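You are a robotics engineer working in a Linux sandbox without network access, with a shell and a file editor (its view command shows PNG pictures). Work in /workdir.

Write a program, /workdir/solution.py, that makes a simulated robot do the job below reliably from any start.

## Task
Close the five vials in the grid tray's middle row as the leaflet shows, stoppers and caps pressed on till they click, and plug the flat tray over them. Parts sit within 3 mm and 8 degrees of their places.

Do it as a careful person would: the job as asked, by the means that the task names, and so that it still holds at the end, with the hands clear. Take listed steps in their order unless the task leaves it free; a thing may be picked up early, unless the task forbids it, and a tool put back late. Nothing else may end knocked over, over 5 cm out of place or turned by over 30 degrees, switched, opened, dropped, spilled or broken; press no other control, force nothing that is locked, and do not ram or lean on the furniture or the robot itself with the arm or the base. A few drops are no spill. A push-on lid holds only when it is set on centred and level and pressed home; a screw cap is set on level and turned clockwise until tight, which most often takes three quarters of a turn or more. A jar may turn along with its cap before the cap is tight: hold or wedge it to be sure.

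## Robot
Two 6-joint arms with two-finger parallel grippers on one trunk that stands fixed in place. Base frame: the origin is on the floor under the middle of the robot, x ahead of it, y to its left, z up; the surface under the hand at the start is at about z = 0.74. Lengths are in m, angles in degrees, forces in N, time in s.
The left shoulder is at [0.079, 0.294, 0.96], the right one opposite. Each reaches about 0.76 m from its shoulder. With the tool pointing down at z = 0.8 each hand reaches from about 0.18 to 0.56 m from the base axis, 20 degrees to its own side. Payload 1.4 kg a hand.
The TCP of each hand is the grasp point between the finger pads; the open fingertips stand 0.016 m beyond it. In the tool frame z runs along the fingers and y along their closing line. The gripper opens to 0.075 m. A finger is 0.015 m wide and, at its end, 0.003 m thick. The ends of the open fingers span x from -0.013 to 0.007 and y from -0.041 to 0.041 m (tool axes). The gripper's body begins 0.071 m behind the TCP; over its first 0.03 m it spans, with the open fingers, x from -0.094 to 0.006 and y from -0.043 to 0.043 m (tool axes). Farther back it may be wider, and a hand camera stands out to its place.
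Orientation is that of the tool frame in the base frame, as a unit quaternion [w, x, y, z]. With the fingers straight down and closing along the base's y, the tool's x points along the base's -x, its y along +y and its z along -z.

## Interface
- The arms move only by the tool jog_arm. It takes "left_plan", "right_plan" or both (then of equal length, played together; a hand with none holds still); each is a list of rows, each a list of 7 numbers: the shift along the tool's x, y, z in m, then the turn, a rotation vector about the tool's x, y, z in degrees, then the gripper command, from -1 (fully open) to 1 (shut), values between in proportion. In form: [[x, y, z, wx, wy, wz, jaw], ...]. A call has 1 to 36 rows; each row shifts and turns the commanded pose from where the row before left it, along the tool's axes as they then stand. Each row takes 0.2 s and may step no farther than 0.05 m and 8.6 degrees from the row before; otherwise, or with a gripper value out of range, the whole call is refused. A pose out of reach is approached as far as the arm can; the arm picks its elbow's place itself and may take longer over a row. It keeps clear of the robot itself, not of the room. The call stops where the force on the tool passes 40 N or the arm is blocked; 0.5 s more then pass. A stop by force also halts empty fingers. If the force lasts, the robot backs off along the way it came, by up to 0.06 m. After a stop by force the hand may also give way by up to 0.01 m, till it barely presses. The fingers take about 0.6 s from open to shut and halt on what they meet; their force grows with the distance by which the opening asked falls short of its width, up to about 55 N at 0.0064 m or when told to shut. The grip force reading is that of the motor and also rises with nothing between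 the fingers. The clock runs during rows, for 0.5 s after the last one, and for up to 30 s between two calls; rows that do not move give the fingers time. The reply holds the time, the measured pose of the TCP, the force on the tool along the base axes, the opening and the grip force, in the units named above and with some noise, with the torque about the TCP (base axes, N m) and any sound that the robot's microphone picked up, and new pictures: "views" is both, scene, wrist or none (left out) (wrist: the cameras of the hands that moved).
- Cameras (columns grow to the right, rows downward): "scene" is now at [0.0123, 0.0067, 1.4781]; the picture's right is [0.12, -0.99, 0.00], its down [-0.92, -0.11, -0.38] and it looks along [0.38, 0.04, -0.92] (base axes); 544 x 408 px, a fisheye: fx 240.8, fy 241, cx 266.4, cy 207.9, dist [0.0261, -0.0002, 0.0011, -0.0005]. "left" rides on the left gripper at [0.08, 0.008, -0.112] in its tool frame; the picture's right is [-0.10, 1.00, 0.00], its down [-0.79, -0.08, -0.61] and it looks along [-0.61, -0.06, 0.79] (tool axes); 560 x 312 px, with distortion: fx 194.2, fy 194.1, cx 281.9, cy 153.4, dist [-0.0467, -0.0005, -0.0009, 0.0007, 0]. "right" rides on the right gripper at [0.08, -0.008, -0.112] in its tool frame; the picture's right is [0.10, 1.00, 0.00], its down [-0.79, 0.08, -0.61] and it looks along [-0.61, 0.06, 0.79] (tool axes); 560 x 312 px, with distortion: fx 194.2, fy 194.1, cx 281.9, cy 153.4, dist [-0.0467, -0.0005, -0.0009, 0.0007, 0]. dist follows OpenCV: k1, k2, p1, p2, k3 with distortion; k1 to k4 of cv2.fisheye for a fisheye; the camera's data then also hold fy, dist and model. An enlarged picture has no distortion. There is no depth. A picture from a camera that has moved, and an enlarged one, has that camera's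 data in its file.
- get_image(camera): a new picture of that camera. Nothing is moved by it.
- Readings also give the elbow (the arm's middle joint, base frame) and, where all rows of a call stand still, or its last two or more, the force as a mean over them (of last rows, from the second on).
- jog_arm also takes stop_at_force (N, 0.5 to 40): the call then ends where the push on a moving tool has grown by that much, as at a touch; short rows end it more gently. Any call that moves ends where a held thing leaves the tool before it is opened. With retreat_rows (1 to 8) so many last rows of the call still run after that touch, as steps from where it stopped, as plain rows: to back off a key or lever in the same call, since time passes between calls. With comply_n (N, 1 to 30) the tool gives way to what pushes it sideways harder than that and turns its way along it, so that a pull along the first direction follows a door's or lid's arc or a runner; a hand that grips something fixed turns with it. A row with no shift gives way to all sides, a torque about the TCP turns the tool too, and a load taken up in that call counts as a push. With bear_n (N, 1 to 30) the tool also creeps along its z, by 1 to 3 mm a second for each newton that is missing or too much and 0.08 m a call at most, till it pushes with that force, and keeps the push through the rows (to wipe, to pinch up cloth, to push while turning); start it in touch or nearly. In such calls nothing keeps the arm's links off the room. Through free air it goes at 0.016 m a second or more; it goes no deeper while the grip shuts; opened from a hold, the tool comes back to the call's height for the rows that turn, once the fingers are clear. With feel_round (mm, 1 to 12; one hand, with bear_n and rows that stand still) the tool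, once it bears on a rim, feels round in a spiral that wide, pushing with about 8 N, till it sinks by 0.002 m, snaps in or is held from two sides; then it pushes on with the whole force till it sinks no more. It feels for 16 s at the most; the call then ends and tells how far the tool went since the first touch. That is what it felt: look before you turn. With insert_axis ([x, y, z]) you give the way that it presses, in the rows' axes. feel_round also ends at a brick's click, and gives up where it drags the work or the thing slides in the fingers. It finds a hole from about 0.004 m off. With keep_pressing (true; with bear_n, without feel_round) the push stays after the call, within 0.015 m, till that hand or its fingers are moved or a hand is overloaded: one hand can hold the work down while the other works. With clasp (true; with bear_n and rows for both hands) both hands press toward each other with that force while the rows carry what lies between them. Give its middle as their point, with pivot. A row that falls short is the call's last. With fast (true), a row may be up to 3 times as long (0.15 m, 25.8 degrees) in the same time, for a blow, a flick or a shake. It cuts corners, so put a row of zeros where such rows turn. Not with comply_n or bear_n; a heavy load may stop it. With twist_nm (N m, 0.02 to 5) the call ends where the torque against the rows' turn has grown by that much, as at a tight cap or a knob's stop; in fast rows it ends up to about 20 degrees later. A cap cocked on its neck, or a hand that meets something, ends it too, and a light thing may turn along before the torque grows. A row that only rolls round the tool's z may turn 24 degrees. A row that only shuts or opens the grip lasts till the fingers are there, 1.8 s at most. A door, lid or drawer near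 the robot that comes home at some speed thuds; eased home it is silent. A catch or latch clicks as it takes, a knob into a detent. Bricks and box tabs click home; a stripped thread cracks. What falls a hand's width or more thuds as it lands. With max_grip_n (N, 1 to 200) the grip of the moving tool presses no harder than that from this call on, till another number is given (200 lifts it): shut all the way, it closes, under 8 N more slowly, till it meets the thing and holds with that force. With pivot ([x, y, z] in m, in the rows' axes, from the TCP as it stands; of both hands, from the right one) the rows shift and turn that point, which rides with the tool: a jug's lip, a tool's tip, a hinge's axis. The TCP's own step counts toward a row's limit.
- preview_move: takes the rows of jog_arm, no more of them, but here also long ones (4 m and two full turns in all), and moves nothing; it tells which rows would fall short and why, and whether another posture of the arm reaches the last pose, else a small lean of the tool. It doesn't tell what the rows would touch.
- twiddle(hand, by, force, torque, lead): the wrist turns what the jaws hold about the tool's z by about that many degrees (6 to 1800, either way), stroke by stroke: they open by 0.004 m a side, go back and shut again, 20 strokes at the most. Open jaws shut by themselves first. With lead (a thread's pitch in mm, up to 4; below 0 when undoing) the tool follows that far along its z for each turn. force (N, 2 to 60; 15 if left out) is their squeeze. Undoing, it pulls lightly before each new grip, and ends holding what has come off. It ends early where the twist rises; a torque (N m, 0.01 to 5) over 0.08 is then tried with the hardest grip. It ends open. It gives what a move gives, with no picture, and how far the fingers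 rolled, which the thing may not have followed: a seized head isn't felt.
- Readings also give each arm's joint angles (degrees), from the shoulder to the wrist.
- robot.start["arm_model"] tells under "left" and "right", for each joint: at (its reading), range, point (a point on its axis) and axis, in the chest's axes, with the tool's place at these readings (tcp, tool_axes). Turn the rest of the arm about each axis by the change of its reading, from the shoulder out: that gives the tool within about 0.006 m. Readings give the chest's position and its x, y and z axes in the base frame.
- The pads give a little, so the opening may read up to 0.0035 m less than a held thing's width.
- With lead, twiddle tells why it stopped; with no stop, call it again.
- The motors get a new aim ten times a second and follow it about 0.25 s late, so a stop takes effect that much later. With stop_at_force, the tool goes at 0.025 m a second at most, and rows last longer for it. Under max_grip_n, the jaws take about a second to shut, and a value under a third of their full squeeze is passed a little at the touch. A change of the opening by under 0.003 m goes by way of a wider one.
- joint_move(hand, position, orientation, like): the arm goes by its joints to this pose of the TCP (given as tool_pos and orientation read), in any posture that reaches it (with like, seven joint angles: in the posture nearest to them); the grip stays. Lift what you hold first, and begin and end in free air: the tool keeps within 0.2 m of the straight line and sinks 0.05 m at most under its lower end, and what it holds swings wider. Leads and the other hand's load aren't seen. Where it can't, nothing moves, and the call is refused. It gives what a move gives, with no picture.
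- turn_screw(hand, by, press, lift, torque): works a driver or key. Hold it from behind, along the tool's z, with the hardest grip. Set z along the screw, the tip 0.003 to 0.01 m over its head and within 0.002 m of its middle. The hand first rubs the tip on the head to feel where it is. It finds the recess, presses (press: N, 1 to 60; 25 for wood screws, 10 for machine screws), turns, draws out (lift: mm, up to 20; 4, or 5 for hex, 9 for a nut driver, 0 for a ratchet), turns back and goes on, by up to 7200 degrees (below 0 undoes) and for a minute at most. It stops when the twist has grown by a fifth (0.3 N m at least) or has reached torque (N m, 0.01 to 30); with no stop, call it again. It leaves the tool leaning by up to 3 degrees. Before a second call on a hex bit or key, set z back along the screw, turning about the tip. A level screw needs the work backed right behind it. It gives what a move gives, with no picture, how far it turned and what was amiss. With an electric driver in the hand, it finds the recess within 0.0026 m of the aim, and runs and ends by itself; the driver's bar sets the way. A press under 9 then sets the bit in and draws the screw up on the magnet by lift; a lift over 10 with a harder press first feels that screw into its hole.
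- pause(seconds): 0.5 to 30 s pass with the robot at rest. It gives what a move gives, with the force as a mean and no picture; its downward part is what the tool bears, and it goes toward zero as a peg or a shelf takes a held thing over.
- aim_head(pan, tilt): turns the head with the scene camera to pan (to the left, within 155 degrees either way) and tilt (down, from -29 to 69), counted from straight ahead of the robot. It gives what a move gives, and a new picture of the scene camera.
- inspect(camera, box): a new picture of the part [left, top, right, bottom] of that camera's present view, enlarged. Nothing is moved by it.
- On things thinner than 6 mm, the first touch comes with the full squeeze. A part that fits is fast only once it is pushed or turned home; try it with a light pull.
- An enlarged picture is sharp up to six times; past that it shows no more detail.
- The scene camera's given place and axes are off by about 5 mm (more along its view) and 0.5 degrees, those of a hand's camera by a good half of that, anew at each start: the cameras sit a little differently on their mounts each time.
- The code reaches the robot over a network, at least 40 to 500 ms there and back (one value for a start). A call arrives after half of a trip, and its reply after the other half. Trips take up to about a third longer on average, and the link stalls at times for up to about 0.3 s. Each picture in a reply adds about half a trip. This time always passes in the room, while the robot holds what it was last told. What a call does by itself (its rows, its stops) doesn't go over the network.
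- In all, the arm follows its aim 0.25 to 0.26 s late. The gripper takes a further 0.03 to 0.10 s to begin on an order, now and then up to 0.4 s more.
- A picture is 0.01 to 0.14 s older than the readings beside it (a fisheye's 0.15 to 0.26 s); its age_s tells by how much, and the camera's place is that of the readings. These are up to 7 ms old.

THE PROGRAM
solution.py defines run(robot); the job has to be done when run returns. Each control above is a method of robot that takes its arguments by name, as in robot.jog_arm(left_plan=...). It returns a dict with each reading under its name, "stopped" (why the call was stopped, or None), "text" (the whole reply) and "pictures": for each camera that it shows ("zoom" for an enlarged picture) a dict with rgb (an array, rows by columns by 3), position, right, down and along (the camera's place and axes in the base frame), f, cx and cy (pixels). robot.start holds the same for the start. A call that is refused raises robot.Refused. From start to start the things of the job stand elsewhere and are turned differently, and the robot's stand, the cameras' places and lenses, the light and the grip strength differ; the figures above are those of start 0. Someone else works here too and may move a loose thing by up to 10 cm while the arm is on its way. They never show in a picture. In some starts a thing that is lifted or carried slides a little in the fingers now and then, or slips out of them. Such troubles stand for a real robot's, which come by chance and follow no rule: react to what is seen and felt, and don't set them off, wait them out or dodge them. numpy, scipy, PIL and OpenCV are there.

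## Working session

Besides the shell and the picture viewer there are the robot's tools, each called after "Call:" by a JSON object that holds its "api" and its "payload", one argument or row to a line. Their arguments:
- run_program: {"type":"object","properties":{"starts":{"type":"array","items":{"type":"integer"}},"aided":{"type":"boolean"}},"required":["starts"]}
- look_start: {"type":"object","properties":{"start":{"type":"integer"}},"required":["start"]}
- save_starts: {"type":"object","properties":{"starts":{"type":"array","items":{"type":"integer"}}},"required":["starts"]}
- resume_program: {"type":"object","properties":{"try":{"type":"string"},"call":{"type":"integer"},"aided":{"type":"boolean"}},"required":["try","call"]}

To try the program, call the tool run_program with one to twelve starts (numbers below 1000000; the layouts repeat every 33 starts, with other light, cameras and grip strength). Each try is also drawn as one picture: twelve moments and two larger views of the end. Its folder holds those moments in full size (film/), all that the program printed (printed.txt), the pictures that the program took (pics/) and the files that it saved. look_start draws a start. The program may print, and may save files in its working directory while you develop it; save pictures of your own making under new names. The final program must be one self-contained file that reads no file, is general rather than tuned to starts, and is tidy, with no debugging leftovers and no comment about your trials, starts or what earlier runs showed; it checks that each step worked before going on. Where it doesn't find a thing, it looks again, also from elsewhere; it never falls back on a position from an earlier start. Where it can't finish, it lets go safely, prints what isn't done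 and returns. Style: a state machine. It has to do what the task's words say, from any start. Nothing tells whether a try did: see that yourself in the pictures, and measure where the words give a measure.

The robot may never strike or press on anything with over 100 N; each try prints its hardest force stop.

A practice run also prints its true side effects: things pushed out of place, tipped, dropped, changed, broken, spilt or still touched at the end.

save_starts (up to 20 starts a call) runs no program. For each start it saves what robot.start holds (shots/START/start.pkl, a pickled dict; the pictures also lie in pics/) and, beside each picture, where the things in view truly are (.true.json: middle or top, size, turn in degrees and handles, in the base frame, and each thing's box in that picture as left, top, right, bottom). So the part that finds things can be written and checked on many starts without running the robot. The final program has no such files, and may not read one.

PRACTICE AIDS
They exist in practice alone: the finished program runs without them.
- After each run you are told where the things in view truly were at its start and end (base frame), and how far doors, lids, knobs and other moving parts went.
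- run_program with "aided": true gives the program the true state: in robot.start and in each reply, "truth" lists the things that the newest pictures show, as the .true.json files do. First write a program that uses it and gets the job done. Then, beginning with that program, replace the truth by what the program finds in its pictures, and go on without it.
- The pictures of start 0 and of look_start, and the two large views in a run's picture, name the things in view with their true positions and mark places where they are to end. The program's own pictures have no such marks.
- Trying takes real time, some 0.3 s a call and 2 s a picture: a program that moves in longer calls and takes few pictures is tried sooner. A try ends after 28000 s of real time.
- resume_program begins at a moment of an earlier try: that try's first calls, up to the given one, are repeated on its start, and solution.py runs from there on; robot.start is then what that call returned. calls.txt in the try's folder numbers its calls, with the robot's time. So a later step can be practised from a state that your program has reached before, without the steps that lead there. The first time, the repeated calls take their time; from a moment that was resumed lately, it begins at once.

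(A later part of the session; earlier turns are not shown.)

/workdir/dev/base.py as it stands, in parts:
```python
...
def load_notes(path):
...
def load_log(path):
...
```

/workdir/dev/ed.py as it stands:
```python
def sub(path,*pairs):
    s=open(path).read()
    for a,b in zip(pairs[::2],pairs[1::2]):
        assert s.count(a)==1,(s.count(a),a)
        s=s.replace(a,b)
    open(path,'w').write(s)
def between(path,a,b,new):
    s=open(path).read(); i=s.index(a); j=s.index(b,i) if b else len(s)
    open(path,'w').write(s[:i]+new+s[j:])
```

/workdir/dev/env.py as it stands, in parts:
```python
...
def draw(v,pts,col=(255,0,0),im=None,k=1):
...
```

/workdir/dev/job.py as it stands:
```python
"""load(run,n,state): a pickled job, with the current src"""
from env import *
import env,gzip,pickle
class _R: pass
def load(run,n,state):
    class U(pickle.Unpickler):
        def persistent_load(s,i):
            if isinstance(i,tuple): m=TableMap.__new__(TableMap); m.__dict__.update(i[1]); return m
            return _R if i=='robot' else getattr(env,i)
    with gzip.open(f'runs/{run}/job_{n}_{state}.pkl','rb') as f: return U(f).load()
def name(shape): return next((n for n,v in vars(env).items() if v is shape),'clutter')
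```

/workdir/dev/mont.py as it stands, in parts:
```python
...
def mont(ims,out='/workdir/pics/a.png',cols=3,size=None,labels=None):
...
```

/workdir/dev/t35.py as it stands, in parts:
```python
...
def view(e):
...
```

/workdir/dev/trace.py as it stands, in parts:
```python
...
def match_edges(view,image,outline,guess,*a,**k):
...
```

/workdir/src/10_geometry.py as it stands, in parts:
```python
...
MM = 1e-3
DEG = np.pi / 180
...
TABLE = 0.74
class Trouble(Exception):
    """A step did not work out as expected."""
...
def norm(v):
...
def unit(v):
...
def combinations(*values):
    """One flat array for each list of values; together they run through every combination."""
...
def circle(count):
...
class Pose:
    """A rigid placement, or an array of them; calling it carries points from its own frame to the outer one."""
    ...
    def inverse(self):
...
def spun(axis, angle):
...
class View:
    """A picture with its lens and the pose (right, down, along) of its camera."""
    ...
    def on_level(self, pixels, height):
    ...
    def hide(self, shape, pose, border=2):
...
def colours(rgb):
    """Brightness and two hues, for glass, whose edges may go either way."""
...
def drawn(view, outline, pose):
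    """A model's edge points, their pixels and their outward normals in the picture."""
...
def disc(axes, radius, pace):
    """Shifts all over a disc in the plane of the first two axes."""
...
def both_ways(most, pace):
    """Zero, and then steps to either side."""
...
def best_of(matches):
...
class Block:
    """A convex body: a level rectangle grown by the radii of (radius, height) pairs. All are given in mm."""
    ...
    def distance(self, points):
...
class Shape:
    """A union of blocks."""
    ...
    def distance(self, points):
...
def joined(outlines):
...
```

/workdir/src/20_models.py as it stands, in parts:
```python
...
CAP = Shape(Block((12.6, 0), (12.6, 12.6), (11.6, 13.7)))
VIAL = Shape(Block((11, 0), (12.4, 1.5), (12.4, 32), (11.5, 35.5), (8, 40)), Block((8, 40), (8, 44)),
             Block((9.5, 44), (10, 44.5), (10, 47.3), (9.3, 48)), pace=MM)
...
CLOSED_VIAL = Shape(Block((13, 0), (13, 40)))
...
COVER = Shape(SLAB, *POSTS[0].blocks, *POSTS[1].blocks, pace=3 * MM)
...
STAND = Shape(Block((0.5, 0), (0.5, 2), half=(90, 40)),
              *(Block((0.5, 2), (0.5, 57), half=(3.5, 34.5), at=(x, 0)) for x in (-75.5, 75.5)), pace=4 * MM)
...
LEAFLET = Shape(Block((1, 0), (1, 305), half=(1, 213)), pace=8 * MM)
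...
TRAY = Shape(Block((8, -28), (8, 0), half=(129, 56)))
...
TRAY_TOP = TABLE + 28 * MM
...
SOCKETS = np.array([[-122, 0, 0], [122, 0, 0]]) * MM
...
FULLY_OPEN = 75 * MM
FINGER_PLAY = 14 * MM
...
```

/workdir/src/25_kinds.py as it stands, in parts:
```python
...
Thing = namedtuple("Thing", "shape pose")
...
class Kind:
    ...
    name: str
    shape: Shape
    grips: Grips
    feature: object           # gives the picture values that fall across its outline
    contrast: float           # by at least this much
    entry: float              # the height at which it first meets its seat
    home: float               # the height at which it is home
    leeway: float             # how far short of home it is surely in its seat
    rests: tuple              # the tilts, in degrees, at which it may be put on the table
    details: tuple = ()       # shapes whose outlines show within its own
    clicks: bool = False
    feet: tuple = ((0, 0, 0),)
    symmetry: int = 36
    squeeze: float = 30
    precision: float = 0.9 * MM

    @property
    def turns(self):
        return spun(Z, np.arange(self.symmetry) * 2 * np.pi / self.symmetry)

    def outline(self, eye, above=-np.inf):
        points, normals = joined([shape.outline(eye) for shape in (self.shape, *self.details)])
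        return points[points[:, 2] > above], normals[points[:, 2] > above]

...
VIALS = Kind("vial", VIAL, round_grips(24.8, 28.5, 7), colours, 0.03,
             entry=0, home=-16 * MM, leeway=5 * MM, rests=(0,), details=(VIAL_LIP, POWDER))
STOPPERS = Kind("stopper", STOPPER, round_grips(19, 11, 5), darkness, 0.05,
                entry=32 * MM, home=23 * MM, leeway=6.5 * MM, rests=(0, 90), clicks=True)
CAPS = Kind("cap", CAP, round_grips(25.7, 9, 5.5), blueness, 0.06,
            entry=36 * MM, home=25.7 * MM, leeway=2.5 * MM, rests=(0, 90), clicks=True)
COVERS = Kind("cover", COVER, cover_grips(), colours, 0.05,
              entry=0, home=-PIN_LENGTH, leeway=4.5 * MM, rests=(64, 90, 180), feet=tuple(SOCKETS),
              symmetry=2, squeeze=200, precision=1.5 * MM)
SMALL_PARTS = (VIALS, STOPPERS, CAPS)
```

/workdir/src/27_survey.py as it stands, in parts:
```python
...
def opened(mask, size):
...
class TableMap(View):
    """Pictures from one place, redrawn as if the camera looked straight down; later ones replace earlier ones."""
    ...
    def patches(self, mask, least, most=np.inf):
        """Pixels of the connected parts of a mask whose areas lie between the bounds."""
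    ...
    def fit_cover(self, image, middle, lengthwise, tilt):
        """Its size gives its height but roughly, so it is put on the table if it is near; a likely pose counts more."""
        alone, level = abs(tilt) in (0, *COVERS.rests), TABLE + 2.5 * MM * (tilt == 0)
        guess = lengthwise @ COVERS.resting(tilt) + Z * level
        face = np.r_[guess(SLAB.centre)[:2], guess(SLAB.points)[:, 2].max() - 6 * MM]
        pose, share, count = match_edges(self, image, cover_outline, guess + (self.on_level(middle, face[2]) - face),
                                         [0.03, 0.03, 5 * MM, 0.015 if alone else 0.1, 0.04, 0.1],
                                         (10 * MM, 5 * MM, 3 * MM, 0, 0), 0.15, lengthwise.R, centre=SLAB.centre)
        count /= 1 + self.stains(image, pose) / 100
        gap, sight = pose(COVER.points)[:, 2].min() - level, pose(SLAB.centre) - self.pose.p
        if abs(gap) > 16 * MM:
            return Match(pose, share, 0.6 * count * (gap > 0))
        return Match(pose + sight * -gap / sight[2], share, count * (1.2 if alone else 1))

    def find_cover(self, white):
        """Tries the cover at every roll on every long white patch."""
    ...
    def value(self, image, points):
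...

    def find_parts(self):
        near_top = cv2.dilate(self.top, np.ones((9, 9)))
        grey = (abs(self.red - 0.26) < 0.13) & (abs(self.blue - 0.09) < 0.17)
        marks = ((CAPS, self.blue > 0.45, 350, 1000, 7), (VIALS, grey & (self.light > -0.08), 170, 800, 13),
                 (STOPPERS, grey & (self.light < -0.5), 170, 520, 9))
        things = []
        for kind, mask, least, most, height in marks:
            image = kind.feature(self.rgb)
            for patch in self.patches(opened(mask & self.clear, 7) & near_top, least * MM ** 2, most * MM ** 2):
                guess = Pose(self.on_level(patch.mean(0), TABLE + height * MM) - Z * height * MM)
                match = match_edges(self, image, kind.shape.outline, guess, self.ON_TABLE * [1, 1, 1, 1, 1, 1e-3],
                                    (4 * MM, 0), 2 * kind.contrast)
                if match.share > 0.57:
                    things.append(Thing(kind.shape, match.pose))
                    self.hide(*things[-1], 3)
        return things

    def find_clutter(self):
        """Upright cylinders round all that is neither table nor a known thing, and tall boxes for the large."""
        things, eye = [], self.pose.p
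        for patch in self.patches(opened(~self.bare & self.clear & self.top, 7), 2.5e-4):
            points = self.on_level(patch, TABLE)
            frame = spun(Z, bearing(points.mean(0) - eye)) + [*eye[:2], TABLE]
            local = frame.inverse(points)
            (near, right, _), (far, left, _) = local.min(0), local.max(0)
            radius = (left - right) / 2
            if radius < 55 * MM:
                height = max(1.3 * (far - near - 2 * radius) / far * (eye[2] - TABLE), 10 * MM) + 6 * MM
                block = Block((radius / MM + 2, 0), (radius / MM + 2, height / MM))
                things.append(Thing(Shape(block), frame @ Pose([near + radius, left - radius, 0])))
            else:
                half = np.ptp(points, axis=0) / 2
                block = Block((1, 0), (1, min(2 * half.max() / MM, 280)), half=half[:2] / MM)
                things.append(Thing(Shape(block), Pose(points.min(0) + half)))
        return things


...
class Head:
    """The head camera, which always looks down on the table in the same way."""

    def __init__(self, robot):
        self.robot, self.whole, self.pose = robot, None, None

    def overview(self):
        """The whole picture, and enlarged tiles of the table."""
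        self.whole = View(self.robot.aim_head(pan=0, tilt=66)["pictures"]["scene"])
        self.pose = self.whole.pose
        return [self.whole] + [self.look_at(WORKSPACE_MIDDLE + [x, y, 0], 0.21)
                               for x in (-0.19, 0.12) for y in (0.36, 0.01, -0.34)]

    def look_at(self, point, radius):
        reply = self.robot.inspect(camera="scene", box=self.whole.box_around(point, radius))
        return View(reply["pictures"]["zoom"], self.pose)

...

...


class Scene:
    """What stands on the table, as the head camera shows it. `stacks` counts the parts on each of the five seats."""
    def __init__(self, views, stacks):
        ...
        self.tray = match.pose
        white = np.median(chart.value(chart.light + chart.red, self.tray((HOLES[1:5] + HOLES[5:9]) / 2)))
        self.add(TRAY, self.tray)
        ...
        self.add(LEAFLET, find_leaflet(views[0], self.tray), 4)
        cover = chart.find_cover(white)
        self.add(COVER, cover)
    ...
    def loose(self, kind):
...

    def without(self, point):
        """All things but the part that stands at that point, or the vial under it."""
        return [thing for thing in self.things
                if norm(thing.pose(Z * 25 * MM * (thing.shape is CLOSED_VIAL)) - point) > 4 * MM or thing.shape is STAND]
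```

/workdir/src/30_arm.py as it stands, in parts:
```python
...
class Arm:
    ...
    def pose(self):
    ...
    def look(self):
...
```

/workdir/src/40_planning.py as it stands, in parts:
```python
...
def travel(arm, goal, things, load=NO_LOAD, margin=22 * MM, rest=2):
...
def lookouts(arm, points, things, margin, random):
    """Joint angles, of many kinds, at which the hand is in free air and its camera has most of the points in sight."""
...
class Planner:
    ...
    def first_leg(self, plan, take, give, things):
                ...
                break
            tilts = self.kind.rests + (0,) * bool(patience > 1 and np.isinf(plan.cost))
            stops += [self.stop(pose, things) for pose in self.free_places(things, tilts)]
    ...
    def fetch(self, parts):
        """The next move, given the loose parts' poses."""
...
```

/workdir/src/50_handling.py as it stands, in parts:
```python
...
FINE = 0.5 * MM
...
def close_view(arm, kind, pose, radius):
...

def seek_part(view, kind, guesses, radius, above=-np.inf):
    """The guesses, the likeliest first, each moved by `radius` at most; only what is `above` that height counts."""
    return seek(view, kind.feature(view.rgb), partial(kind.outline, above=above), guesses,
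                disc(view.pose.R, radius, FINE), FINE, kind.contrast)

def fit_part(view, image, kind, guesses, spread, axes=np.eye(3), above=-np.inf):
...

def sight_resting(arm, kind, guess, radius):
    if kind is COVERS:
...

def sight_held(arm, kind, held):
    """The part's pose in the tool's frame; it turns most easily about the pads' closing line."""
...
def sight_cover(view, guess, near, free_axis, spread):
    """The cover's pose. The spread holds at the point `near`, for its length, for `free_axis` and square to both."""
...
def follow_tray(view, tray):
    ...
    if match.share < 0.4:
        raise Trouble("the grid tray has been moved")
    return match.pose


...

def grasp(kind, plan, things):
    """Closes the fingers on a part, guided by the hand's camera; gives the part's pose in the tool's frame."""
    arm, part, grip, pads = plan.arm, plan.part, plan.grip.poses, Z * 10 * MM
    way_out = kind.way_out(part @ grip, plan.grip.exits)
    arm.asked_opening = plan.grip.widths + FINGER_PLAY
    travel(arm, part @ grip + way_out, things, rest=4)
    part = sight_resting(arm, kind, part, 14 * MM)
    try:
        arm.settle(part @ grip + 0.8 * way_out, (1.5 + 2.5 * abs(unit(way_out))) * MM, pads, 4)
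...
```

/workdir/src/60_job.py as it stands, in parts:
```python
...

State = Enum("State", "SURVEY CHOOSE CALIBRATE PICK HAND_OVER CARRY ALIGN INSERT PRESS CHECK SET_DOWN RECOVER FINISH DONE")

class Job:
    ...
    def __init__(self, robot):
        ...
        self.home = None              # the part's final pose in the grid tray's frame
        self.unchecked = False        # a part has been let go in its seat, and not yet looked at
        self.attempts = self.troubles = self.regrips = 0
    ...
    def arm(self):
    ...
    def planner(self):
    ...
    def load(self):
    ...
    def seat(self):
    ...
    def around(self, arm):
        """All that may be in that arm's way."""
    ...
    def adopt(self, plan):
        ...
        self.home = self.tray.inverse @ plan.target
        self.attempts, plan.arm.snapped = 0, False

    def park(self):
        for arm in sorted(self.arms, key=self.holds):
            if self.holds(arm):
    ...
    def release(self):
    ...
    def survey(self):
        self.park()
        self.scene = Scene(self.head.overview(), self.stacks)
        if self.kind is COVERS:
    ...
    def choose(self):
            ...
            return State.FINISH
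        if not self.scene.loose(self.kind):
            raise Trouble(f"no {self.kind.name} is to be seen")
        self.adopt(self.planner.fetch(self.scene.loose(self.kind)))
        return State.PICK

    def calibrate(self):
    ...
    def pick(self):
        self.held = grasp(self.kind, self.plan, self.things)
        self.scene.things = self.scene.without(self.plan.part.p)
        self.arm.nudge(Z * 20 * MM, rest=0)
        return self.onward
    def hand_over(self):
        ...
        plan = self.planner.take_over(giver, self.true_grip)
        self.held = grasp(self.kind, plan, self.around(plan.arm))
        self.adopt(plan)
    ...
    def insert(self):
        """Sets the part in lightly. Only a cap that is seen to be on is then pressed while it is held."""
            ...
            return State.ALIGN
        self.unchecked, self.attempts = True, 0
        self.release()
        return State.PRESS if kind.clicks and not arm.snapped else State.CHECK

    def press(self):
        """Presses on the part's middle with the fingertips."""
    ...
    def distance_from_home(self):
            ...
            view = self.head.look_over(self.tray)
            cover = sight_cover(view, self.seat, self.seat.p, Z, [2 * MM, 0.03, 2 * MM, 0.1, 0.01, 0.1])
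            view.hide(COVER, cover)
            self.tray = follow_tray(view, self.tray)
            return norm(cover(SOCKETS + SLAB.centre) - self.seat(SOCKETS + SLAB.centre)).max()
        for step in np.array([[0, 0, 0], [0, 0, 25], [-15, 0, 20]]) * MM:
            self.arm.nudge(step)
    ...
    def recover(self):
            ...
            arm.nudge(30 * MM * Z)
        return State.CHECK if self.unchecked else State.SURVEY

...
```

View /workdir/pics/a.png

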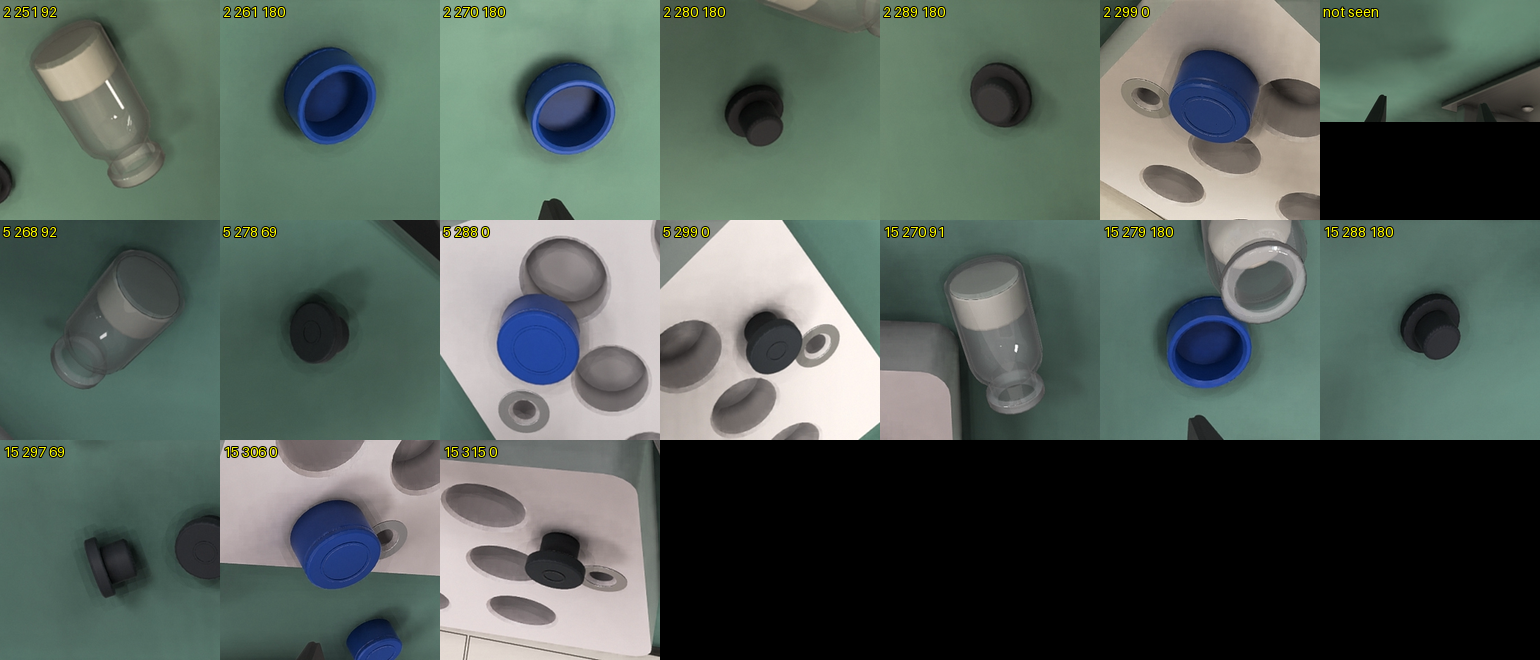

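```bash
cd /workdir && export OMP_NUM_THREADS=1 OPENBLAS_NUM_THREADS=1 && cp -r src /tmp/src_before_search && cat > /tmp/e.py <<'EOF'
import sys; sys.path.insert(0,'dev')
from ed import *
sub('src/20_models.py',"VIAL = Shape(Block((11, 0)","CAP_MOUTH = Shape(Block((10.3, 0), (10.3, 0.1)))\nVIAL = Shape(Block((11, 0)")
sub('src/25_kinds.py',
"# the tilts, in degrees, at which it may be put on the table","# the tilts, in degrees, at which it rests; it is put down at the last only in need",
"""show within its own
""","""show within its own
    hollows: tuple = ()       # and the darker ones that do so from below
""",
"""        points, normals = joined([shape.outline(eye) for shape in (self.shape, *self.details)])
""","""        hollows = [shape.outline(eye) for shape in self.hollows if eye[2] < 0]
        points, normals = joined([shape.outline(eye) for shape in (self.shape, *self.details)]
                                 + [(points, -normals) for points, normals in hollows])
""",
"rests=(0,), details","rests=(0, 92), details",
"leeway=6.5 * MM, rests=(0, 90)","leeway=6.5 * MM, rests=(0, 69, 180)",
"leeway=2.5 * MM, rests=(0, 90),","leeway=2.5 * MM, rests=(0, 90, 180), hollows=(CAP_MOUTH,),",
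"rests=(64, 90, 180)","rests=(64, 90, 180, 0)")
sub('src/27_survey.py',"in (0, *COVERS.rests)","in COVERS.rests")
sub('src/40_planning.py',"tilts = self.kind.rests + (0,) * bool(patience > 1 and np.isinf(plan.cost))","tilts = self.kind.rests if patience > 1 and np.isinf(plan.cost) else self.kind.rests[:-1]")
between('src/27_survey.py','    def find_parts(self):','    def find_clutter','''    def spots(self, kind, largest=1.0):
        """The middles of the patches that have the colour of a small part and, up to that factor, its size."""
        grey = (abs(self.red - 0.26) < 0.13) & (abs(self.blue - 0.09) < 0.17)
        mask, least, most = {CAPS: (self.blue > 0.45, 350, 1000), VIALS: (grey & (self.light > -0.08), 170, 800),
                             STOPPERS: (grey & (self.light < -0.5), 170, 520)}[kind]
        mask = opened(mask & self.clear, 7) & cv2.dilate(self.top, np.ones((9, 9)))
        return [patch.mean(0) for patch in self.patches(mask, least * MM ** 2 / largest, most * MM ** 2 * largest)]

    def find_parts(self):
        """The small parts that stand upright on the table."""
        things = []
        for kind, height in ((CAPS, 7 * MM), (VIALS, 13 * MM), (STOPPERS, 9 * MM)):
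            image = kind.feature(self.rgb)
            for spot in self.spots(kind):
                match = match_edges(self, image, kind.shape.outline, Pose(self.on_level(spot, TABLE + height) - Z * height),
                                    self.ON_TABLE * [1, 1, 1, 1, 1, 1e-3], (4 * MM, 0), 2 * kind.contrast)
                if match.share > 0.57:
                    things.append(Thing(kind.shape, match.pose))
                    self.hide(*things[-1], 3)
        return things

''')
sub('src/50_handling.py','''def seek_part(view, kind, guesses, radius, above=-np.inf):''','''def seek_part(view, kind, guesses, radius, above=-np.inf, pace=FINE):''',
"disc(view.pose.R, radius, FINE), FINE, kind.contrast)","disc(view.pose.R, radius, pace), pace, kind.contrast)")
between('src/50_handling.py','def sight_resting(','def sight_held(','''def fit_resting(view, kind, guess, radius):
    """The best match of a small part that rests in the way of the guess, within `radius` of it."""
    guesses = seek_part(view, kind, guess + np.outer(both_ways(12 * MM, 3 * MM), unit(guess.p - view.pose.p)), radius)
    return fit_part(view, kind.feature(view.rgb), kind, guesses, [0.02, 0.02, 0.012, 0.01, 0.01, 1e-4 + np.sin(guess.tilt) ** 2])


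def fit_any_rest(view, kind, guess, radius):
    """The same for a part that may rest in any way; it is taken to rest otherwise only if that fits clearly better."""
    middle, matches = guess(kind.shape.centre), []
    for tilt in kind.rests:
        poses = (kind.turns if tilt % 180 else Pose()[None]) @ spun(X, tilt * DEG) @ Pose(-kind.shape.centre) + middle
        matches += [fit_resting(view, kind, pose, 3 * MM) for pose in seek_part(view, kind, poses, radius, pace=1.2 * MM)[:3]]
    match, other = fit_resting(view, kind, guess, radius), best_of(matches)
    return other if other.merit > 1.15 * match.merit and other.share > match.share - 0.15 else match


def sight_resting(arm, kind, guess, radius, fit=fit_resting):
    if kind is COVERS:
        return sight_cover(arm.look(), guess, arm.pose.p, Z, [2 * MM, 3 * MM, 3 * MM, 0.04, 0.02, 0.02])
    match = fit(close_view(arm, kind, guess, radius), kind, guess, radius)
    if match.share < 0.5:
        raise Trouble(f"the {kind.name} is not where it was seen")
    return match.pose


''')
EOF
python3 /tmp/e.py; cat > dev/t36.py <<'EOF'
"""t36.py f|u: fit_any_rest on fallen parts (f) / on first looks at upright parts (u)"""
from t35 import *
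import time
np.set_printoptions(precision=1)
KK={k.name:k for k in SMALL_PARTS}; rnd=np.random.default_rng(0)
def fallen():
    for r in (2,5,15):
        L=load_log(f'runs/025_start{r}')
        for w,d in load_notes(f'runs/025_start{r}'):
            if w!='fallen': continue
            z=View(L[d['n']][2]['pictures']['zoom'],Pose(*d['zoom'])); z.clear=np.unpackbits(d['zclear'])[:z.clear.size].reshape(z.clear.shape)
            v=View(list(L[d['n']-1][2]['pictures'].values())[0],Pose(*d['wide'])); v.clear=np.unpackbits(d['clear'])[:v.clear.size].reshape(v.clear.shape)
            yield r,d,KK[d['t']['name'].split()[-1]],v,z
log=[]; _f=env.fit_resting
def g(*a): m=_f(*a); log.append(m); return m
env.fit_resting=g
def by_tilt(K): return ' '.join('%d:%.0f/%.2f'%(t,m.merit,m.share) for t in K.rests for m in [best_of(m for m in log if abs(m.pose.tilt/DEG-t)<10)])
if __name__=='__main__':
  ims=[];lab=[]
  if 'f' in sys.argv[1]:
    for r,d,K,v,z in fallen():
        log.clear(); t0=time.time(); c=np.array(d['t']['centre']); m=fit_any_rest(z,K,Pose(c-K.shape.centre),.018)
        bad=abs(m.pose.tilt/DEG-d['t']['tilt'])>10 or m.share<.6
        print(r,d['n'],K.name,d['t']['tilt'],'el %.0f'%(np.arcsin(unit(z.pose.p-c)[2])/DEG),by_tilt(K),(m.pose(K.shape.centre)-c)*1e3,'BAD'*bool(bad))
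        if bad: ims.append(draw(z,m.pose(drawn(z,K.outline,m.pose)[0]))[:,100:460]); lab.append(f"{r} {d['n']}")
    print(time.time()-t0)
  if 'u' in sys.argv[1]:
    for K in SMALL_PARTS:
        R=[]
        for c in pickle.load(open(f'/tmp/carry_{K.name}.pkl','rb')):
            e=c[0]; z=view(e); log.clear(); m=fit_any_rest(z,K,Pose(*e['d']['guess']),.014); o=best_of(x for x in log if x.pose.tilt>.3)
            R.append([o.merit/log[-1].merit,log[-1].share])
            if m is not log[-1]: print(e['run'],e['d']['n'],K.name,by_tilt(K)); ims.append(draw(z,m.pose(drawn(z,K.outline,m.pose)[0]))); lab.append(str(e['d']['n']))
        print(K.name,np.sort(np.array(R)[:,0])[-6:]*100,np.sort(np.array(R)[:,1])[:6]*100,flush=True)
  if ims: mont(ims,cols=5,size=300,labels=lab)
EOF
python3 dev/t36.py f
```

```text
2 251 vial 92 el 64 0:72/0.46 92:292/0.89 [-2.6 -1.  -1.7] 
2 254 vial 92 el 58 0:74/0.46 92:216/0.77 [-3.5 -2.1 -0.9] 
2 257 vial 92 el 59 0:70/0.45 92:130/0.59 [-5.1 -4.2 -2.6] BAD
2 261 cap 180 el 54 0:145/0.99 90:27/0.43 180:189/0.88 [-5.2 -2.1 -0.1] 
2 264 cap 180 el 43 0:131/1.00 90:90/0.83 180:189/0.95 [-5.1 -1.1  0.4] 
2 267 cap 180 el 63 0:139/0.97 90:29/0.44 180:198/0.90 [-4.3 -2.4 -0.3] 
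2 270 cap 180 el 60 0:137/0.96 90:28/0.43 180:204/0.92 [-5.1 -0.7 -0. ] 
2 273 cap 180 el 37 0:131/1.00 90:50/0.62 180:144/0.80 [-5.6  0.4  2.4] BAD
2 276 cap 180 el 41 0:132/1.00 90:76/0.75 180:163/0.88 [-4.4 -2.8 -0.5] 
2 280 stopper 180 el 45 0:45/0.65 69:30/0.56 180:106/1.00 [-5.  -0.8  0.7] 
2 283 stopper 180 el 43 0:44/0.63 69:27/0.53 180:106/0.99 [-5.  -2.3  0.5] 
2 286 stopper 180 el 45 0:51/0.69 69:32/0.58 180:107/1.00 [-4.4 -1.1  0.7] 
2 289 stopper 180 el 68 0:93/1.00 69:25/0.48 180:96/0.99 [-3.8  2.3 -7.2] BAD
2 292 stopper 180 el 57 0:44/0.67 69:95/0.98 180:90/0.96 [-3.5 -0.9  1.3] BAD
2 295 stopper 180 el 49 0:41/0.63 69:40/0.64 180:104/1.00 [-3.7  1.2  3.3] 
2 299 cap 0 el 38 0:151/1.00 90:53/0.59 180:98/0.63 [-5.  -2.5  0.3] 
2 302 cap 0 el 44 0:86/1.00 90:83/0.98 180:56/0.65 [-5.6 -3.   0.6] 
2 305 cap 0 el 33 0:150/1.00 90:23/0.39 180:98/0.64 [-5.4 -1.2  2.2] 
5 268 vial 92 el 42 0:86/0.49 92:212/0.77 [-0.1 -0.3 -1.6] 
5 271 vial 92 el 50 0:95/0.52 92:249/0.82 [-0.9 -1.  -0.5] 
5 274 vial 92 el 50 0:45/0.36 92:265/0.85 [-0.7 -2.7  0.3] 
5 278 stopper 69 el 47 0:57/0.75 69:87/0.94 180:26/0.50 [ 1.  -3.6 -3.4] 
5 281 stopper 69 el 44 0:26/0.49 69:94/0.91 180:12/0.34 [ 0.7 -3.  -3. ] 
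5 284 stopper 69 el 53 0:32/0.57 69:72/0.85 180:24/0.49 [-0.2 -2.7 -1.6] 
5 288 cap 0 el 64 0:147/0.99 90:26/0.41 180:91/0.61 [ 1.6 -4.8  0.2] 
5 291 cap 0 el 61 0:149/1.00 90:28/0.43 180:92/0.62 [ 1.3 -6.2  1.5] 
5 294 cap 0 el 49 0:138/1.00 90:45/0.57 180:85/0.62 [-0.4 -3.   1. ] 
5 299 stopper 0 el 44 0:110/1.00 69:54/0.74 180:26/0.50 [ 1.8 -2.2 -0.4] 
5 302 stopper 0 el 33 0:114/1.00 69:64/0.75 180:30/0.51 [ 1.5 -3.9 -1.3] 
5 305 stopper 0 el 50 0:98/0.98 69:59/0.76 180:33/0.57 [ 0.8 -3.9 -1.4] 
15 270 vial 91 el 56 0:89/0.50 92:174/0.69 [2.2 2.5 0.5] 
15 273 vial 91 el 41 0:64/0.45 92:215/0.76 [ 2.6 -0.   0.1] 
15 276 vial 91 el 70 0:75/0.47 92:224/0.78 [ 3.   0.9 -0.9] 
15 279 cap 180 el 61 0:113/0.87 90:25/0.41 180:198/0.90 [2.5 1.  1.3] 
15 282 cap 180 el 50 0:116/1.00 90:66/0.64 180:127/0.86 [1.9 3.6 2.2] BAD
15 285 cap 180 el 35 0:23/0.51 90:8/0.30 180:29/0.46 [1.6 0.4 2.1] BAD
15 288 stopper 180 el 48 0:41/0.64 69:40/0.65 180:105/1.00 [-0.5  1.1  1.6] 
15 291 stopper 180 el 53 0:47/0.69 69:51/0.72 180:100/1.00 [0.3 2.3 1.9] 
15 294 stopper 180 el 63 0:63/0.80 69:34/0.58 180:96/1.00 [-0.5  0.9  1. ] 
15 297 stopper 69 el 57 0:21/0.46 69:25/0.51 180:21/0.46 [ 10.9   6.9 -10.8] BAD
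15 300 stopper 69 el 48 0:25/0.50 69:33/0.54 180:23/0.47 [1.5 2.4 3. ] BAD
15 303 stopper 69 el 34 0:24/0.46 69:22/0.47 180:19/0.41 [ 2.1  2.7 -2. ] BAD
15 306 cap 0 el 40 0:151/1.00 90:58/0.62 180:97/0.63 [0.4 2.3 0.1] 
15 309 cap 0 el 30 0:150/1.00 90:34/0.47 180:96/0.63 [-0.3  1.4  1.5] 
15 312 cap 0 el 46 0:152/1.00 90:100/0.81 180:93/0.62 [0.2 0.8 0.5] 
15 315 stopper 0 el 27 0:117/1.00 69:24/0.51 180:26/0.48 [1.7 1.5 1.7] 
15 318 stopper 0 el 54 0:99/1.00 69:56/0.73 180:21/0.46 [1.  1.1 0.5] 
15 321 stopper 0 el 51 0:101/1.00 69:54/0.73 180:29/0.53 [1.5 0.5 2. ] 
0.7965762615203857
```

View /workdir/pics/a.png

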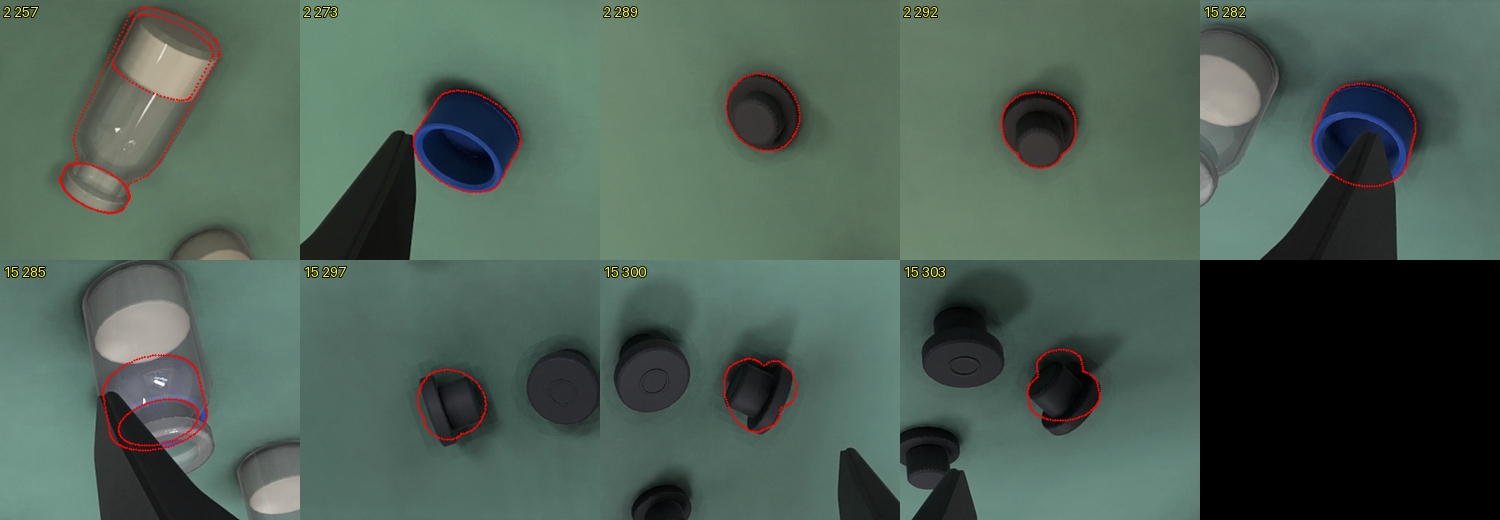

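```bash
cd /workdir && export OMP_NUM_THREADS=1 OPENBLAS_NUM_THREADS=1 && cat > /tmp/x.py <<'EOF'
import sys; sys.path.insert(0,'/workdir/dev')
from t36 import *
for r,d,K,v,z in fallen():
    if r==15 and d['n'] in (297,300):
        c=np.array(d['t']['centre']); poses=K.turns@spun(X,69*DEG)@Pose(-K.shape.centre)+c
        print([int(100*fit_resting(z,K,p,.003).share) for p in seek_part(z,K,poses,.018,pace=.0012)])
        print([int(100*fit_resting(z,K,p,.006).share) for p in poses])
for K in (STOPPERS,CAPS):
    D=[]; F=K.feature
    for c in pickle.load(open(f'/tmp/carry_{K.name}.pkl','rb')):
        e=c[1]; z=view(e); p=Pose(*e['d']['pose']); m=fit_part(z,colours(z.rgb),K,[p],[0.02, 0.02, 0.012, 0.01, 0.01, 1e-4])
        D.append([(m.pose.p-p.p)@unit(p.p-z.pose.p)*1e3,100*(m.share-e['d']['share'])])
    D=np.array(D); print(K.name,D.mean(0),D.std(0),D.min(0),D.max(0))
EOF
python3 /tmp/x.py
```

```text
[50, 45, 45, 43, 43, 49, 47, 46, 41, 45, 47, 48, 50, 40, 45, 45, 42, 43, 86, 49, 43, 41, 36, 42, 60, 45, 45, 43, 34, 33, 40, 56, 40, 38, 40, 41]
[42, 41, 43, 37, 40, 42, 56, 86, 45, 44, 46, 39, 42, 40, 45, 43, 43, 48, 33, 35, 41, 42, 44, 43, 41, 38, 44, 48, 45, 44, 53, 45, 47, 50, 44, 42]
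[55, 49, 53, 47, 47, 55, 44, 46, 51, 55, 48, 45, 42, 90, 64, 38, 90, 51, 48, 43, 40, 47, 41, 42, 42, 42, 45, 39, 45, 39, 36, 38, 33, 39, 37, 43]
[48, 42, 48, 41, 45, 51, 90, 90, 64, 43, 38, 40, 33, 40, 44, 41, 48, 49, 55, 51, 48, 53, 48, 52, 48, 45, 52, 49, 45, 41, 44, 35, 40, 47, 43, 48]
stopper [-0.1  0.8] [0.2 2.7] [-0.7 -3.5] [ 0.2 10.6]
cap [0.5 9.1] [0.3 9.1] [  0.  -11.4] [ 1.2 34.9]
```

```bash
cd /workdir && export OMP_NUM_THREADS=1 OPENBLAS_NUM_THREADS=1 && cat > /tmp/e.py <<'EOF'
import sys; sys.path.insert(0,'dev')
from ed import *
between('src/50_handling.py','def fit_resting(','def sight_resting(','''def fit_resting(view, kind, guess, radius):
    """The best match of a small part that rests in the way of the guess, within `radius` of it."""
    guesses = seek_part(view, kind, guess + np.outer(both_ways(12 * MM, 3 * MM), unit(guess.p - view.pose.p)), radius)
    return fit_part(view, colours(view.rgb), kind, guesses, [0.02, 0.02, 0.012, 0.01, 0.01, 1e-4 + np.sin(guess.tilt) ** 4])


def fit_any_rest(view, kind, guess, radius):
    """The same for a part that may have fallen over; it is taken to rest otherwise only if that fits clearly better."""
    match, others = fit_resting(view, kind, guess, radius), []
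    for tilt in kind.rests:
        poses = kind.turns @ spun(X, tilt * DEG) @ Pose(-kind.shape.centre) + guess(kind.shape.centre)
        if tilt % 180 == 0:
            others.append(fit_resting(view, kind, poses[0], radius))
        elif match.share < 0.8:
            others += [fit_resting(view, kind, pose, 4 * MM) for pose in seek_part(view, kind, poses, radius, pace=MM)]
    other = best_of(each for each in others if not is_alike(each.pose, guess))
    return other if other.merit > 1.15 * match.merit and other.share > match.share - 0.15 else match


def is_alike(pose, other):
    return pose.axis @ other.axis > np.cos(20 * DEG)


''')
EOF
python3 /tmp/e.py; sed -i 's/log\[-1\]/log[0]/g; s/        print(r,d\[.n.\],K.name/        if bad or K is CAPS: print(r,d["n"],K.name/' dev/t36.py; time python3 dev/t36.py fu
```

```text
2 261 cap 180 el 54 0:147/0.99 90:0/0.00 180:170/0.84 [-5.4 -2.3  1.5] BAD
2 264 cap 180 el 43 0:129/0.99 90:0/0.00 180:168/0.90 [-5.1 -1.1  0.3] 
2 267 cap 180 el 63 0:149/1.00 90:0/0.00 180:175/0.85 [-4.3 -2.2  0.1] 
2 270 cap 180 el 60 0:137/0.96 90:0/0.00 180:172/0.84 [-5.1 -0.8  0.2] 
2 273 cap 180 el 37 0:131/1.00 90:0/0.00 180:153/0.82 [-5.5  0.6  2.2] BAD
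2 276 cap 180 el 41 0:132/1.00 90:0/0.00 180:170/0.90 [-4.3 -2.7 -0.6] 
2 289 stopper 180 el 68 0:93/1.00 69:0/0.00 180:98/1.00 [-3.6  2.1 -8. ] BAD
2 299 cap 0 el 38 0:143/0.97 90:0/0.00 180:147/0.78 [-4.6 -2.4 -0.1] 
2 302 cap 0 el 44 0:76/0.94 90:0/0.00 180:77/0.77 [-5.3 -2.6  0. ] 
2 305 cap 0 el 33 0:148/0.99 90:0/0.00 180:100/0.64 [-4.7 -1.   1.8] 
5 288 cap 0 el 64 0:137/0.96 90:0/0.00 180:112/0.68 [ 1.4 -4.6  0.6] 
5 291 cap 0 el 61 0:133/0.95 90:0/0.00 180:95/0.63 [ 1.5 -6.   0.9] 
5 294 cap 0 el 49 0:122/0.94 90:0/0.00 180:110/0.71 [-0.3 -2.6  0.3] 
15 279 cap 180 el 61 0:119/0.89 90:0/0.00 180:160/0.81 [2.3 0.8 1.9] 
15 282 cap 180 el 50 0:110/0.97 90:0/0.00 180:155/0.95 [2.2 3.2 0.2] 
15 285 cap 180 el 35 0:53/0.78 90:60/0.54 180:67/0.70 [1.8 0.5 1.9] 
15 306 cap 0 el 40 0:149/0.99 90:0/0.00 180:137/0.75 [ 0.5  2.2 -0.1] 
15 309 cap 0 el 30 0:148/0.99 90:0/0.00 180:113/0.68 [0.5 1.1 1. ] 
15 312 cap 0 el 46 0:148/0.99 90:0/0.00 180:108/0.67 [0.6 0.9 0.1] 
0.846656084060669
vial [41.3 47.1 47.8 48.  54.4 64.6] [72.7 76.3 77.9 78.6 78.7 79.2]
stopper [57.9 60.6 65.8 66.3 72.6 79.2] [97.3 97.3 98.2 98.2 99.1 99.1]
024_start12 677 cap 0:150/1.00 90:0/0.00 180:186/0.87
cap [112.6 114.4 114.8 114.9 117.7 124. ] [ 98.   99.3  99.3 100.  100.  100. ]
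real	3m55.048s
user	3m47.453s
sys	0m7.532s
```

```bash
cd /workdir && export OMP_NUM_THREADS=1 OPENBLAS_NUM_THREADS=1 && cat > /tmp/e.py <<'EOF'
import sys; sys.path.insert(0,'dev')
from ed import *
sub('src/50_handling.py',"""    return fit_part(view, colours(view.rgb), kind, guesses, [0.02, 0.02, 0.012, 0.01, 0.01, 1e-4 + np.sin(guess.tilt) ** 4])
""","""    return fit_part(view, kind.feature(view.rgb), kind, guesses,
                    [0.02, 0.02, 0.012, 0.01, 0.01, 1e-4 + np.sin(guess.tilt) ** 4])
""","other.merit > 1.15 * match.merit and other.share > match.share - 0.15 else","other.merit > 1.08 * match.merit else")
EOF
python3 /tmp/e.py; sed -i 's/if bad or K is CAPS:/if bad:/; s/for K in SMALL_PARTS:/for K in SMALL_PARTS[int(sys.argv[2]):]:/' dev/t36.py; time python3 dev/t36.py fu 1
```

```text
2 289 stopper 180 el 68 0:93/1.00 69:0/0.00 180:96/0.99 [-3.8  2.3 -7.2] BAD
2 292 stopper 180 el 57 0:43/0.66 69:95/0.98 180:90/0.96 [-3.5 -0.8  1.5] BAD
15 285 cap 180 el 35 0:22/0.49 90:15/0.42 180:29/0.46 [1.5 0.3 2.3] BAD
0.9816772937774658
stopper [31.2 35.  36.4 42.8 48.2 66.4] [95.5 95.5 95.5 95.5 95.5 95.5]
cap [72.3 74.3 75.  75.6 77.3 78. ] [88.7 90.  90.1 90.7 92.7 92.7]
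real	3m12.875s
user	3m4.621s
sys	0m5.818s
```

```bash
cd /workdir && export OMP_NUM_THREADS=1 OPENBLAS_NUM_THREADS=1 && cat > /tmp/e.py <<'EOF'
import sys; sys.path.insert(0,'dev')
from ed import *
sub('src/27_survey.py',
'''    """The head camera, which always looks down on the table in the same way."""''','''    """The head camera, which looks down on the table."""''',
"def overview(self):","def overview(self, pan):","aim_head(pan=0,","aim_head(pan=pan,",
"        white = np.median(chart.value(","        self.white = np.median(chart.value(","chart.find_cover(white)","chart.find_cover(self.white)",
'''    def without(self, point):
        """All things but the part that stands at that point, or the vial under it."""
''','''    def hiding_places(self, kind):
        """Where a missing part may be: at patches of its colour, on the grid tray, or anywhere else on the table."""
        spots = self.map.spots(kind, 2.5) if kind in SMALL_PARTS else []
        y, x = combinations(np.linspace(0.45, -0.45, 6), [0.3, 0.47, 0.64])
        return [*(self.map.on_level(spot, TABLE) for spot in spots), *self.tray(SOCKETS / 2), *np.c_[x, y, 0 * x + TABLE]]

    def replace(self, shape, pose):
        """Puts a part in the place of whatever small thing was taken to be there."""
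        self.things = [Thing(shape, pose)] + [
            thing for thing in self.things if thing.shape in (TRAY, STAND, COVER, CLOSED_VIAL)
            or thing.shape.distance(thing.pose.inverse(pose(shape.centre))) > 5 * MM]

    def without(self, point):
        """All things but the part that stands at that point, or the vial under it."""
''')
sub('src/50_handling.py','def sight_held(arm','''def look_for(arm, kind, place, scene):
    """The pose of a loose part that the hand's camera finds round the place, or None."""
    chart = TableMap([arm.look()], place, 0.12 + kind.shape.size)
    for thing in scene.things:
        if thing.shape in (LEAFLET, COVER, CLOSED_VIAL) or thing.shape is TRAY and kind in (VIALS, COVERS):
            chart.hide(*thing, 5)
    if kind is COVERS:
        return chart.find_cover(scene.white)
    for spot in chart.spots(kind, 3):
        on_tray = TRAY.distance(scene.tray.inverse(chart.on_level(spot, TRAY_TOP + 7 * MM))) < 10 * MM
        guess = Pose(chart.on_level(spot, (TRAY_TOP if on_tray else TABLE) + 9 * MM) - kind.shape.centre)
        match = fit_any_rest(close_view(arm, kind, guess, 18 * MM), kind, guess, 18 * MM)
        if match.share > (0.6 if kind is VIALS else 0.78):
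            return match.pose
    return None


def sight_held(arm''',
'''def grasp(kind, plan, things):
    """Closes the fingers on a part, guided by the hand's camera; gives the part's pose in the tool's frame."""
    arm, part, grip, pads = plan.arm, plan.part, plan.grip.poses, Z * 10 * MM
    way_out = kind.way_out(part @ grip, plan.grip.exits)
    arm.asked_opening = plan.grip.widths + FINGER_PLAY
    travel(arm, part @ grip + way_out, things, rest=4)
    part = sight_resting(arm, kind, part, 14 * MM)
''','''def approach(kind, plan, things):
    """Brings the open fingers near a part; gives the part's pose as the hand's camera sees it from there."""
    tool = plan.part @ plan.grip.poses
    plan.arm.asked_opening = plan.grip.widths + FINGER_PLAY
    travel(plan.arm, tool + kind.way_out(tool, plan.grip.exits), things, rest=4)
    return sight_resting(plan.arm, kind, plan.part, 14 * MM, fit_any_rest)


def grasp(kind, plan, part):
    """Closes the fingers on the part, guided by the hand's camera; gives the part's pose in the tool's frame."""
    arm, grip, pads = plan.arm, plan.grip.poses, Z * 10 * MM
    way_out = kind.way_out(part @ grip, plan.grip.exits)
''')
sub('src/60_job.py',
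'State = Enum("State", "SURVEY CHOOSE CALIBRATE PICK HAND_OVER CARRY ALIGN INSERT PRESS CHECK SET_DOWN RECOVER FINISH DONE")',
'State = Enum("State", "SURVEY CALIBRATE CHOOSE SEARCH PICK HAND_OVER SET_DOWN CARRY ALIGN INSERT PRESS CHECK "\n                      "RECOVER FINISH DONE")',
"self.head.overview()","self.head.overview((0, 10, -10)[self.troubles % 3])",
"# a part has been let go in its seat, and not yet looked at","# a part has been brought to its seat, and not yet looked at there",
"self.attempts, plan.arm.snapped = 0, False","self.attempts, self.unchecked, plan.arm.snapped = 0, False, False",
'''        if not self.scene.loose(self.kind):
            raise Trouble(f"no {self.kind.name} is to be seen")
        self.adopt(self.planner.fetch(self.scene.loose(self.kind)))
        return State.PICK
''','''        if not self.scene.loose(self.kind) or self.troubles == self.PATIENCE // 2:
            return State.SEARCH
        self.adopt(self.planner.fetch(self.scene.loose(self.kind)))
        return State.PICK

    def search(self):
        """Looks for the next part with the hands' cameras, place by place."""
        for place in self.scene.hiding_places(self.kind):
            arm, other = sorted(self.arms, key=lambda each: norm(each.base - place))
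            self.park([other])
            arm.asked_opening = FULLY_OPEN
            for angles in lookouts(arm, place + circle(8) * 50 * MM, self.things, 35 * MM, self.random)[:1]:
                travel(arm, arm.model.tool(angles), self.things, rest=4)
                part = look_for(arm, self.kind, place, self.scene)
                if part is not None:
                    return self.go_for(part)
        raise Trouble(f"the hands' cameras find no {self.kind.name}")
''',
'''    def park(self):
        for arm in sorted(self.arms, key=self.holds):''','''    def go_for(self, part):
        """Plans anew for a part that a hand's camera has made out."""
        self.scene.replace(self.kind.shape, part)
        self.adopt(self.planner.fetch([part]))
        self.park([arm for arm in self.arms if arm is not self.arm])
        return State.PICK

    def park(self, arms=None):
        for arm in arms or sorted(self.arms, key=self.holds):''',
'''        self.held = grasp(self.kind, self.plan, self.things)
        self.scene.things = self.scene.without(self.plan.part.p)
''','''        if self.regrips > 2 * self.PATIENCE:
            return State.FINISH
        part = approach(self.kind, self.plan, self.things)
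        others = self.scene.without(self.plan.part.p)
        if not is_alike(part, self.plan.part):
            self.scene.things, self.regrips = others, self.regrips + 1
            return self.go_for(part)
        self.held, self.scene.things = grasp(self.kind, self.plan, part), others
''',
"self.held = grasp(self.kind, plan, self.around(plan.arm))","self.held = grasp(self.kind, plan, approach(self.kind, plan, self.around(plan.arm)))",
'''            raise Trouble("the grid tray has been moved")
        return State.ALIGN''','''            raise Trouble("the grid tray has been moved")
        self.unchecked = True
        return State.ALIGN''',
"        self.unchecked, self.attempts = True, 0\n","        self.attempts = 0\n",
'''        self.release()
        self.regrips += 1
        return State.SURVEY
''','''        part = arm.pose @ self.held
        self.release()
        self.regrips += 1
        return State.SURVEY if self.kind is COVERS or is_alike(part, Pose()) else self.go_for(part)
''',
"        return State.CHECK if self.unchecked else State.SURVEY","        self.attempts = 0\n        return State.CHECK if self.unchecked and self.held is None else State.SURVEY",
'''            cover = sight_cover(view, self.seat, self.seat.p, Z, [2 * MM, 0.03, 2 * MM, 0.1, 0.01, 0.1])
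''','''            try:
                cover = sight_cover(view, self.seat, self.seat.p, Z, [2 * MM, 0.03, 2 * MM, 0.1, 0.01, 0.1])
            except Trouble:
                return None
''')
EOF
python3 /tmp/e.py; cat > /tmp/x.py <<'EOF'
import sys; sys.path.insert(0,'/workdir/dev')
from t36 import *
import job as J
S={}
for r in (2,5,15):
    L=load_log(f'runs/025_start{r}'); i=len(L)-7
    S[r]=s=Scene([View(L[i][2]['pictures']['scene'])]+[View(x['pictures']['zoom']) for n,k,x in L[i+1:i+7]],np.zeros(5,int))
    print(r,[len(s.loose(k)) for k in SMALL_PARTS],[[(p[:2]*1e3).round() for p in s.hiding_places(k)[:-20]] for k in SMALL_PARTS])
o=[]
for r,d,K,v,z in fallen():
    c=np.array(d['t']['centre']); chart=TableMap([v],c+rnd.uniform(-.04,.04,3),.13)
    for thing in S[r].things:
        if thing.shape in (LEAFLET, COVER, CLOSED_VIAL) or thing.shape is TRAY and K in (VIALS, COVERS): chart.hide(*thing,5)
    sp=chart.spots(K,3); o.append('%s%d:%d/%.0f'%(K.name[0],d['n'],len(sp),min([norm(chart.on_level(s,c[2])-c)*1e3 for s in sp],default=99)))
print(*o)
EOF
python3 /tmp/x.py
```

```text
2 [4, 4, 4] [[array([433.,  67.]), array([ 674., -571.]), array([881., 350.])], [array([ 336., -331.]), array([422., 352.]), array([ 659., -472.])], []]
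5 [4, 4, 4] [[array([332., -68.]), array([354., -53.]), array([ 520., -526.]), array([751., 399.])], [array([ 507., -429.]), array([ 553., -560.])], []]
15 [4, 3, 3] [[array([509., 291.]), array([ 621., -414.])], [array([385., 509.]), array([420., 153.]), array([ 608., -319.])], []]
v251:4/3 v254:6/4 v257:8/6 c261:3/5 c264:1/4 c267:2/6 c270:3/5 c273:3/6 c276:3/5 s280:2/4 s283:3/7 s286:2/5 s289:3/6 s292:6/4 s295:3/4 c299:2/4 c302:2/11 c305:2/3 v268:1/2 v271:1/3 v274:1/2 s278:4/4 s281:4/2 s284:3/4 c288:1/6 c291:1/5 c294:1/3 s299:4/4 s302:3/3 s305:1/66 v270:4/2 v273:4/8 v276:3/2 c279:1/5 c282:1/8 c285:0/99 s288:4/1 s291:4/2 s294:3/1 s297:6/5 s300:4/4 s303:3/6 c306:2/2 c309:2/3 c312:2/1 s315:0/99 s318:2/9 s321:3/5
```

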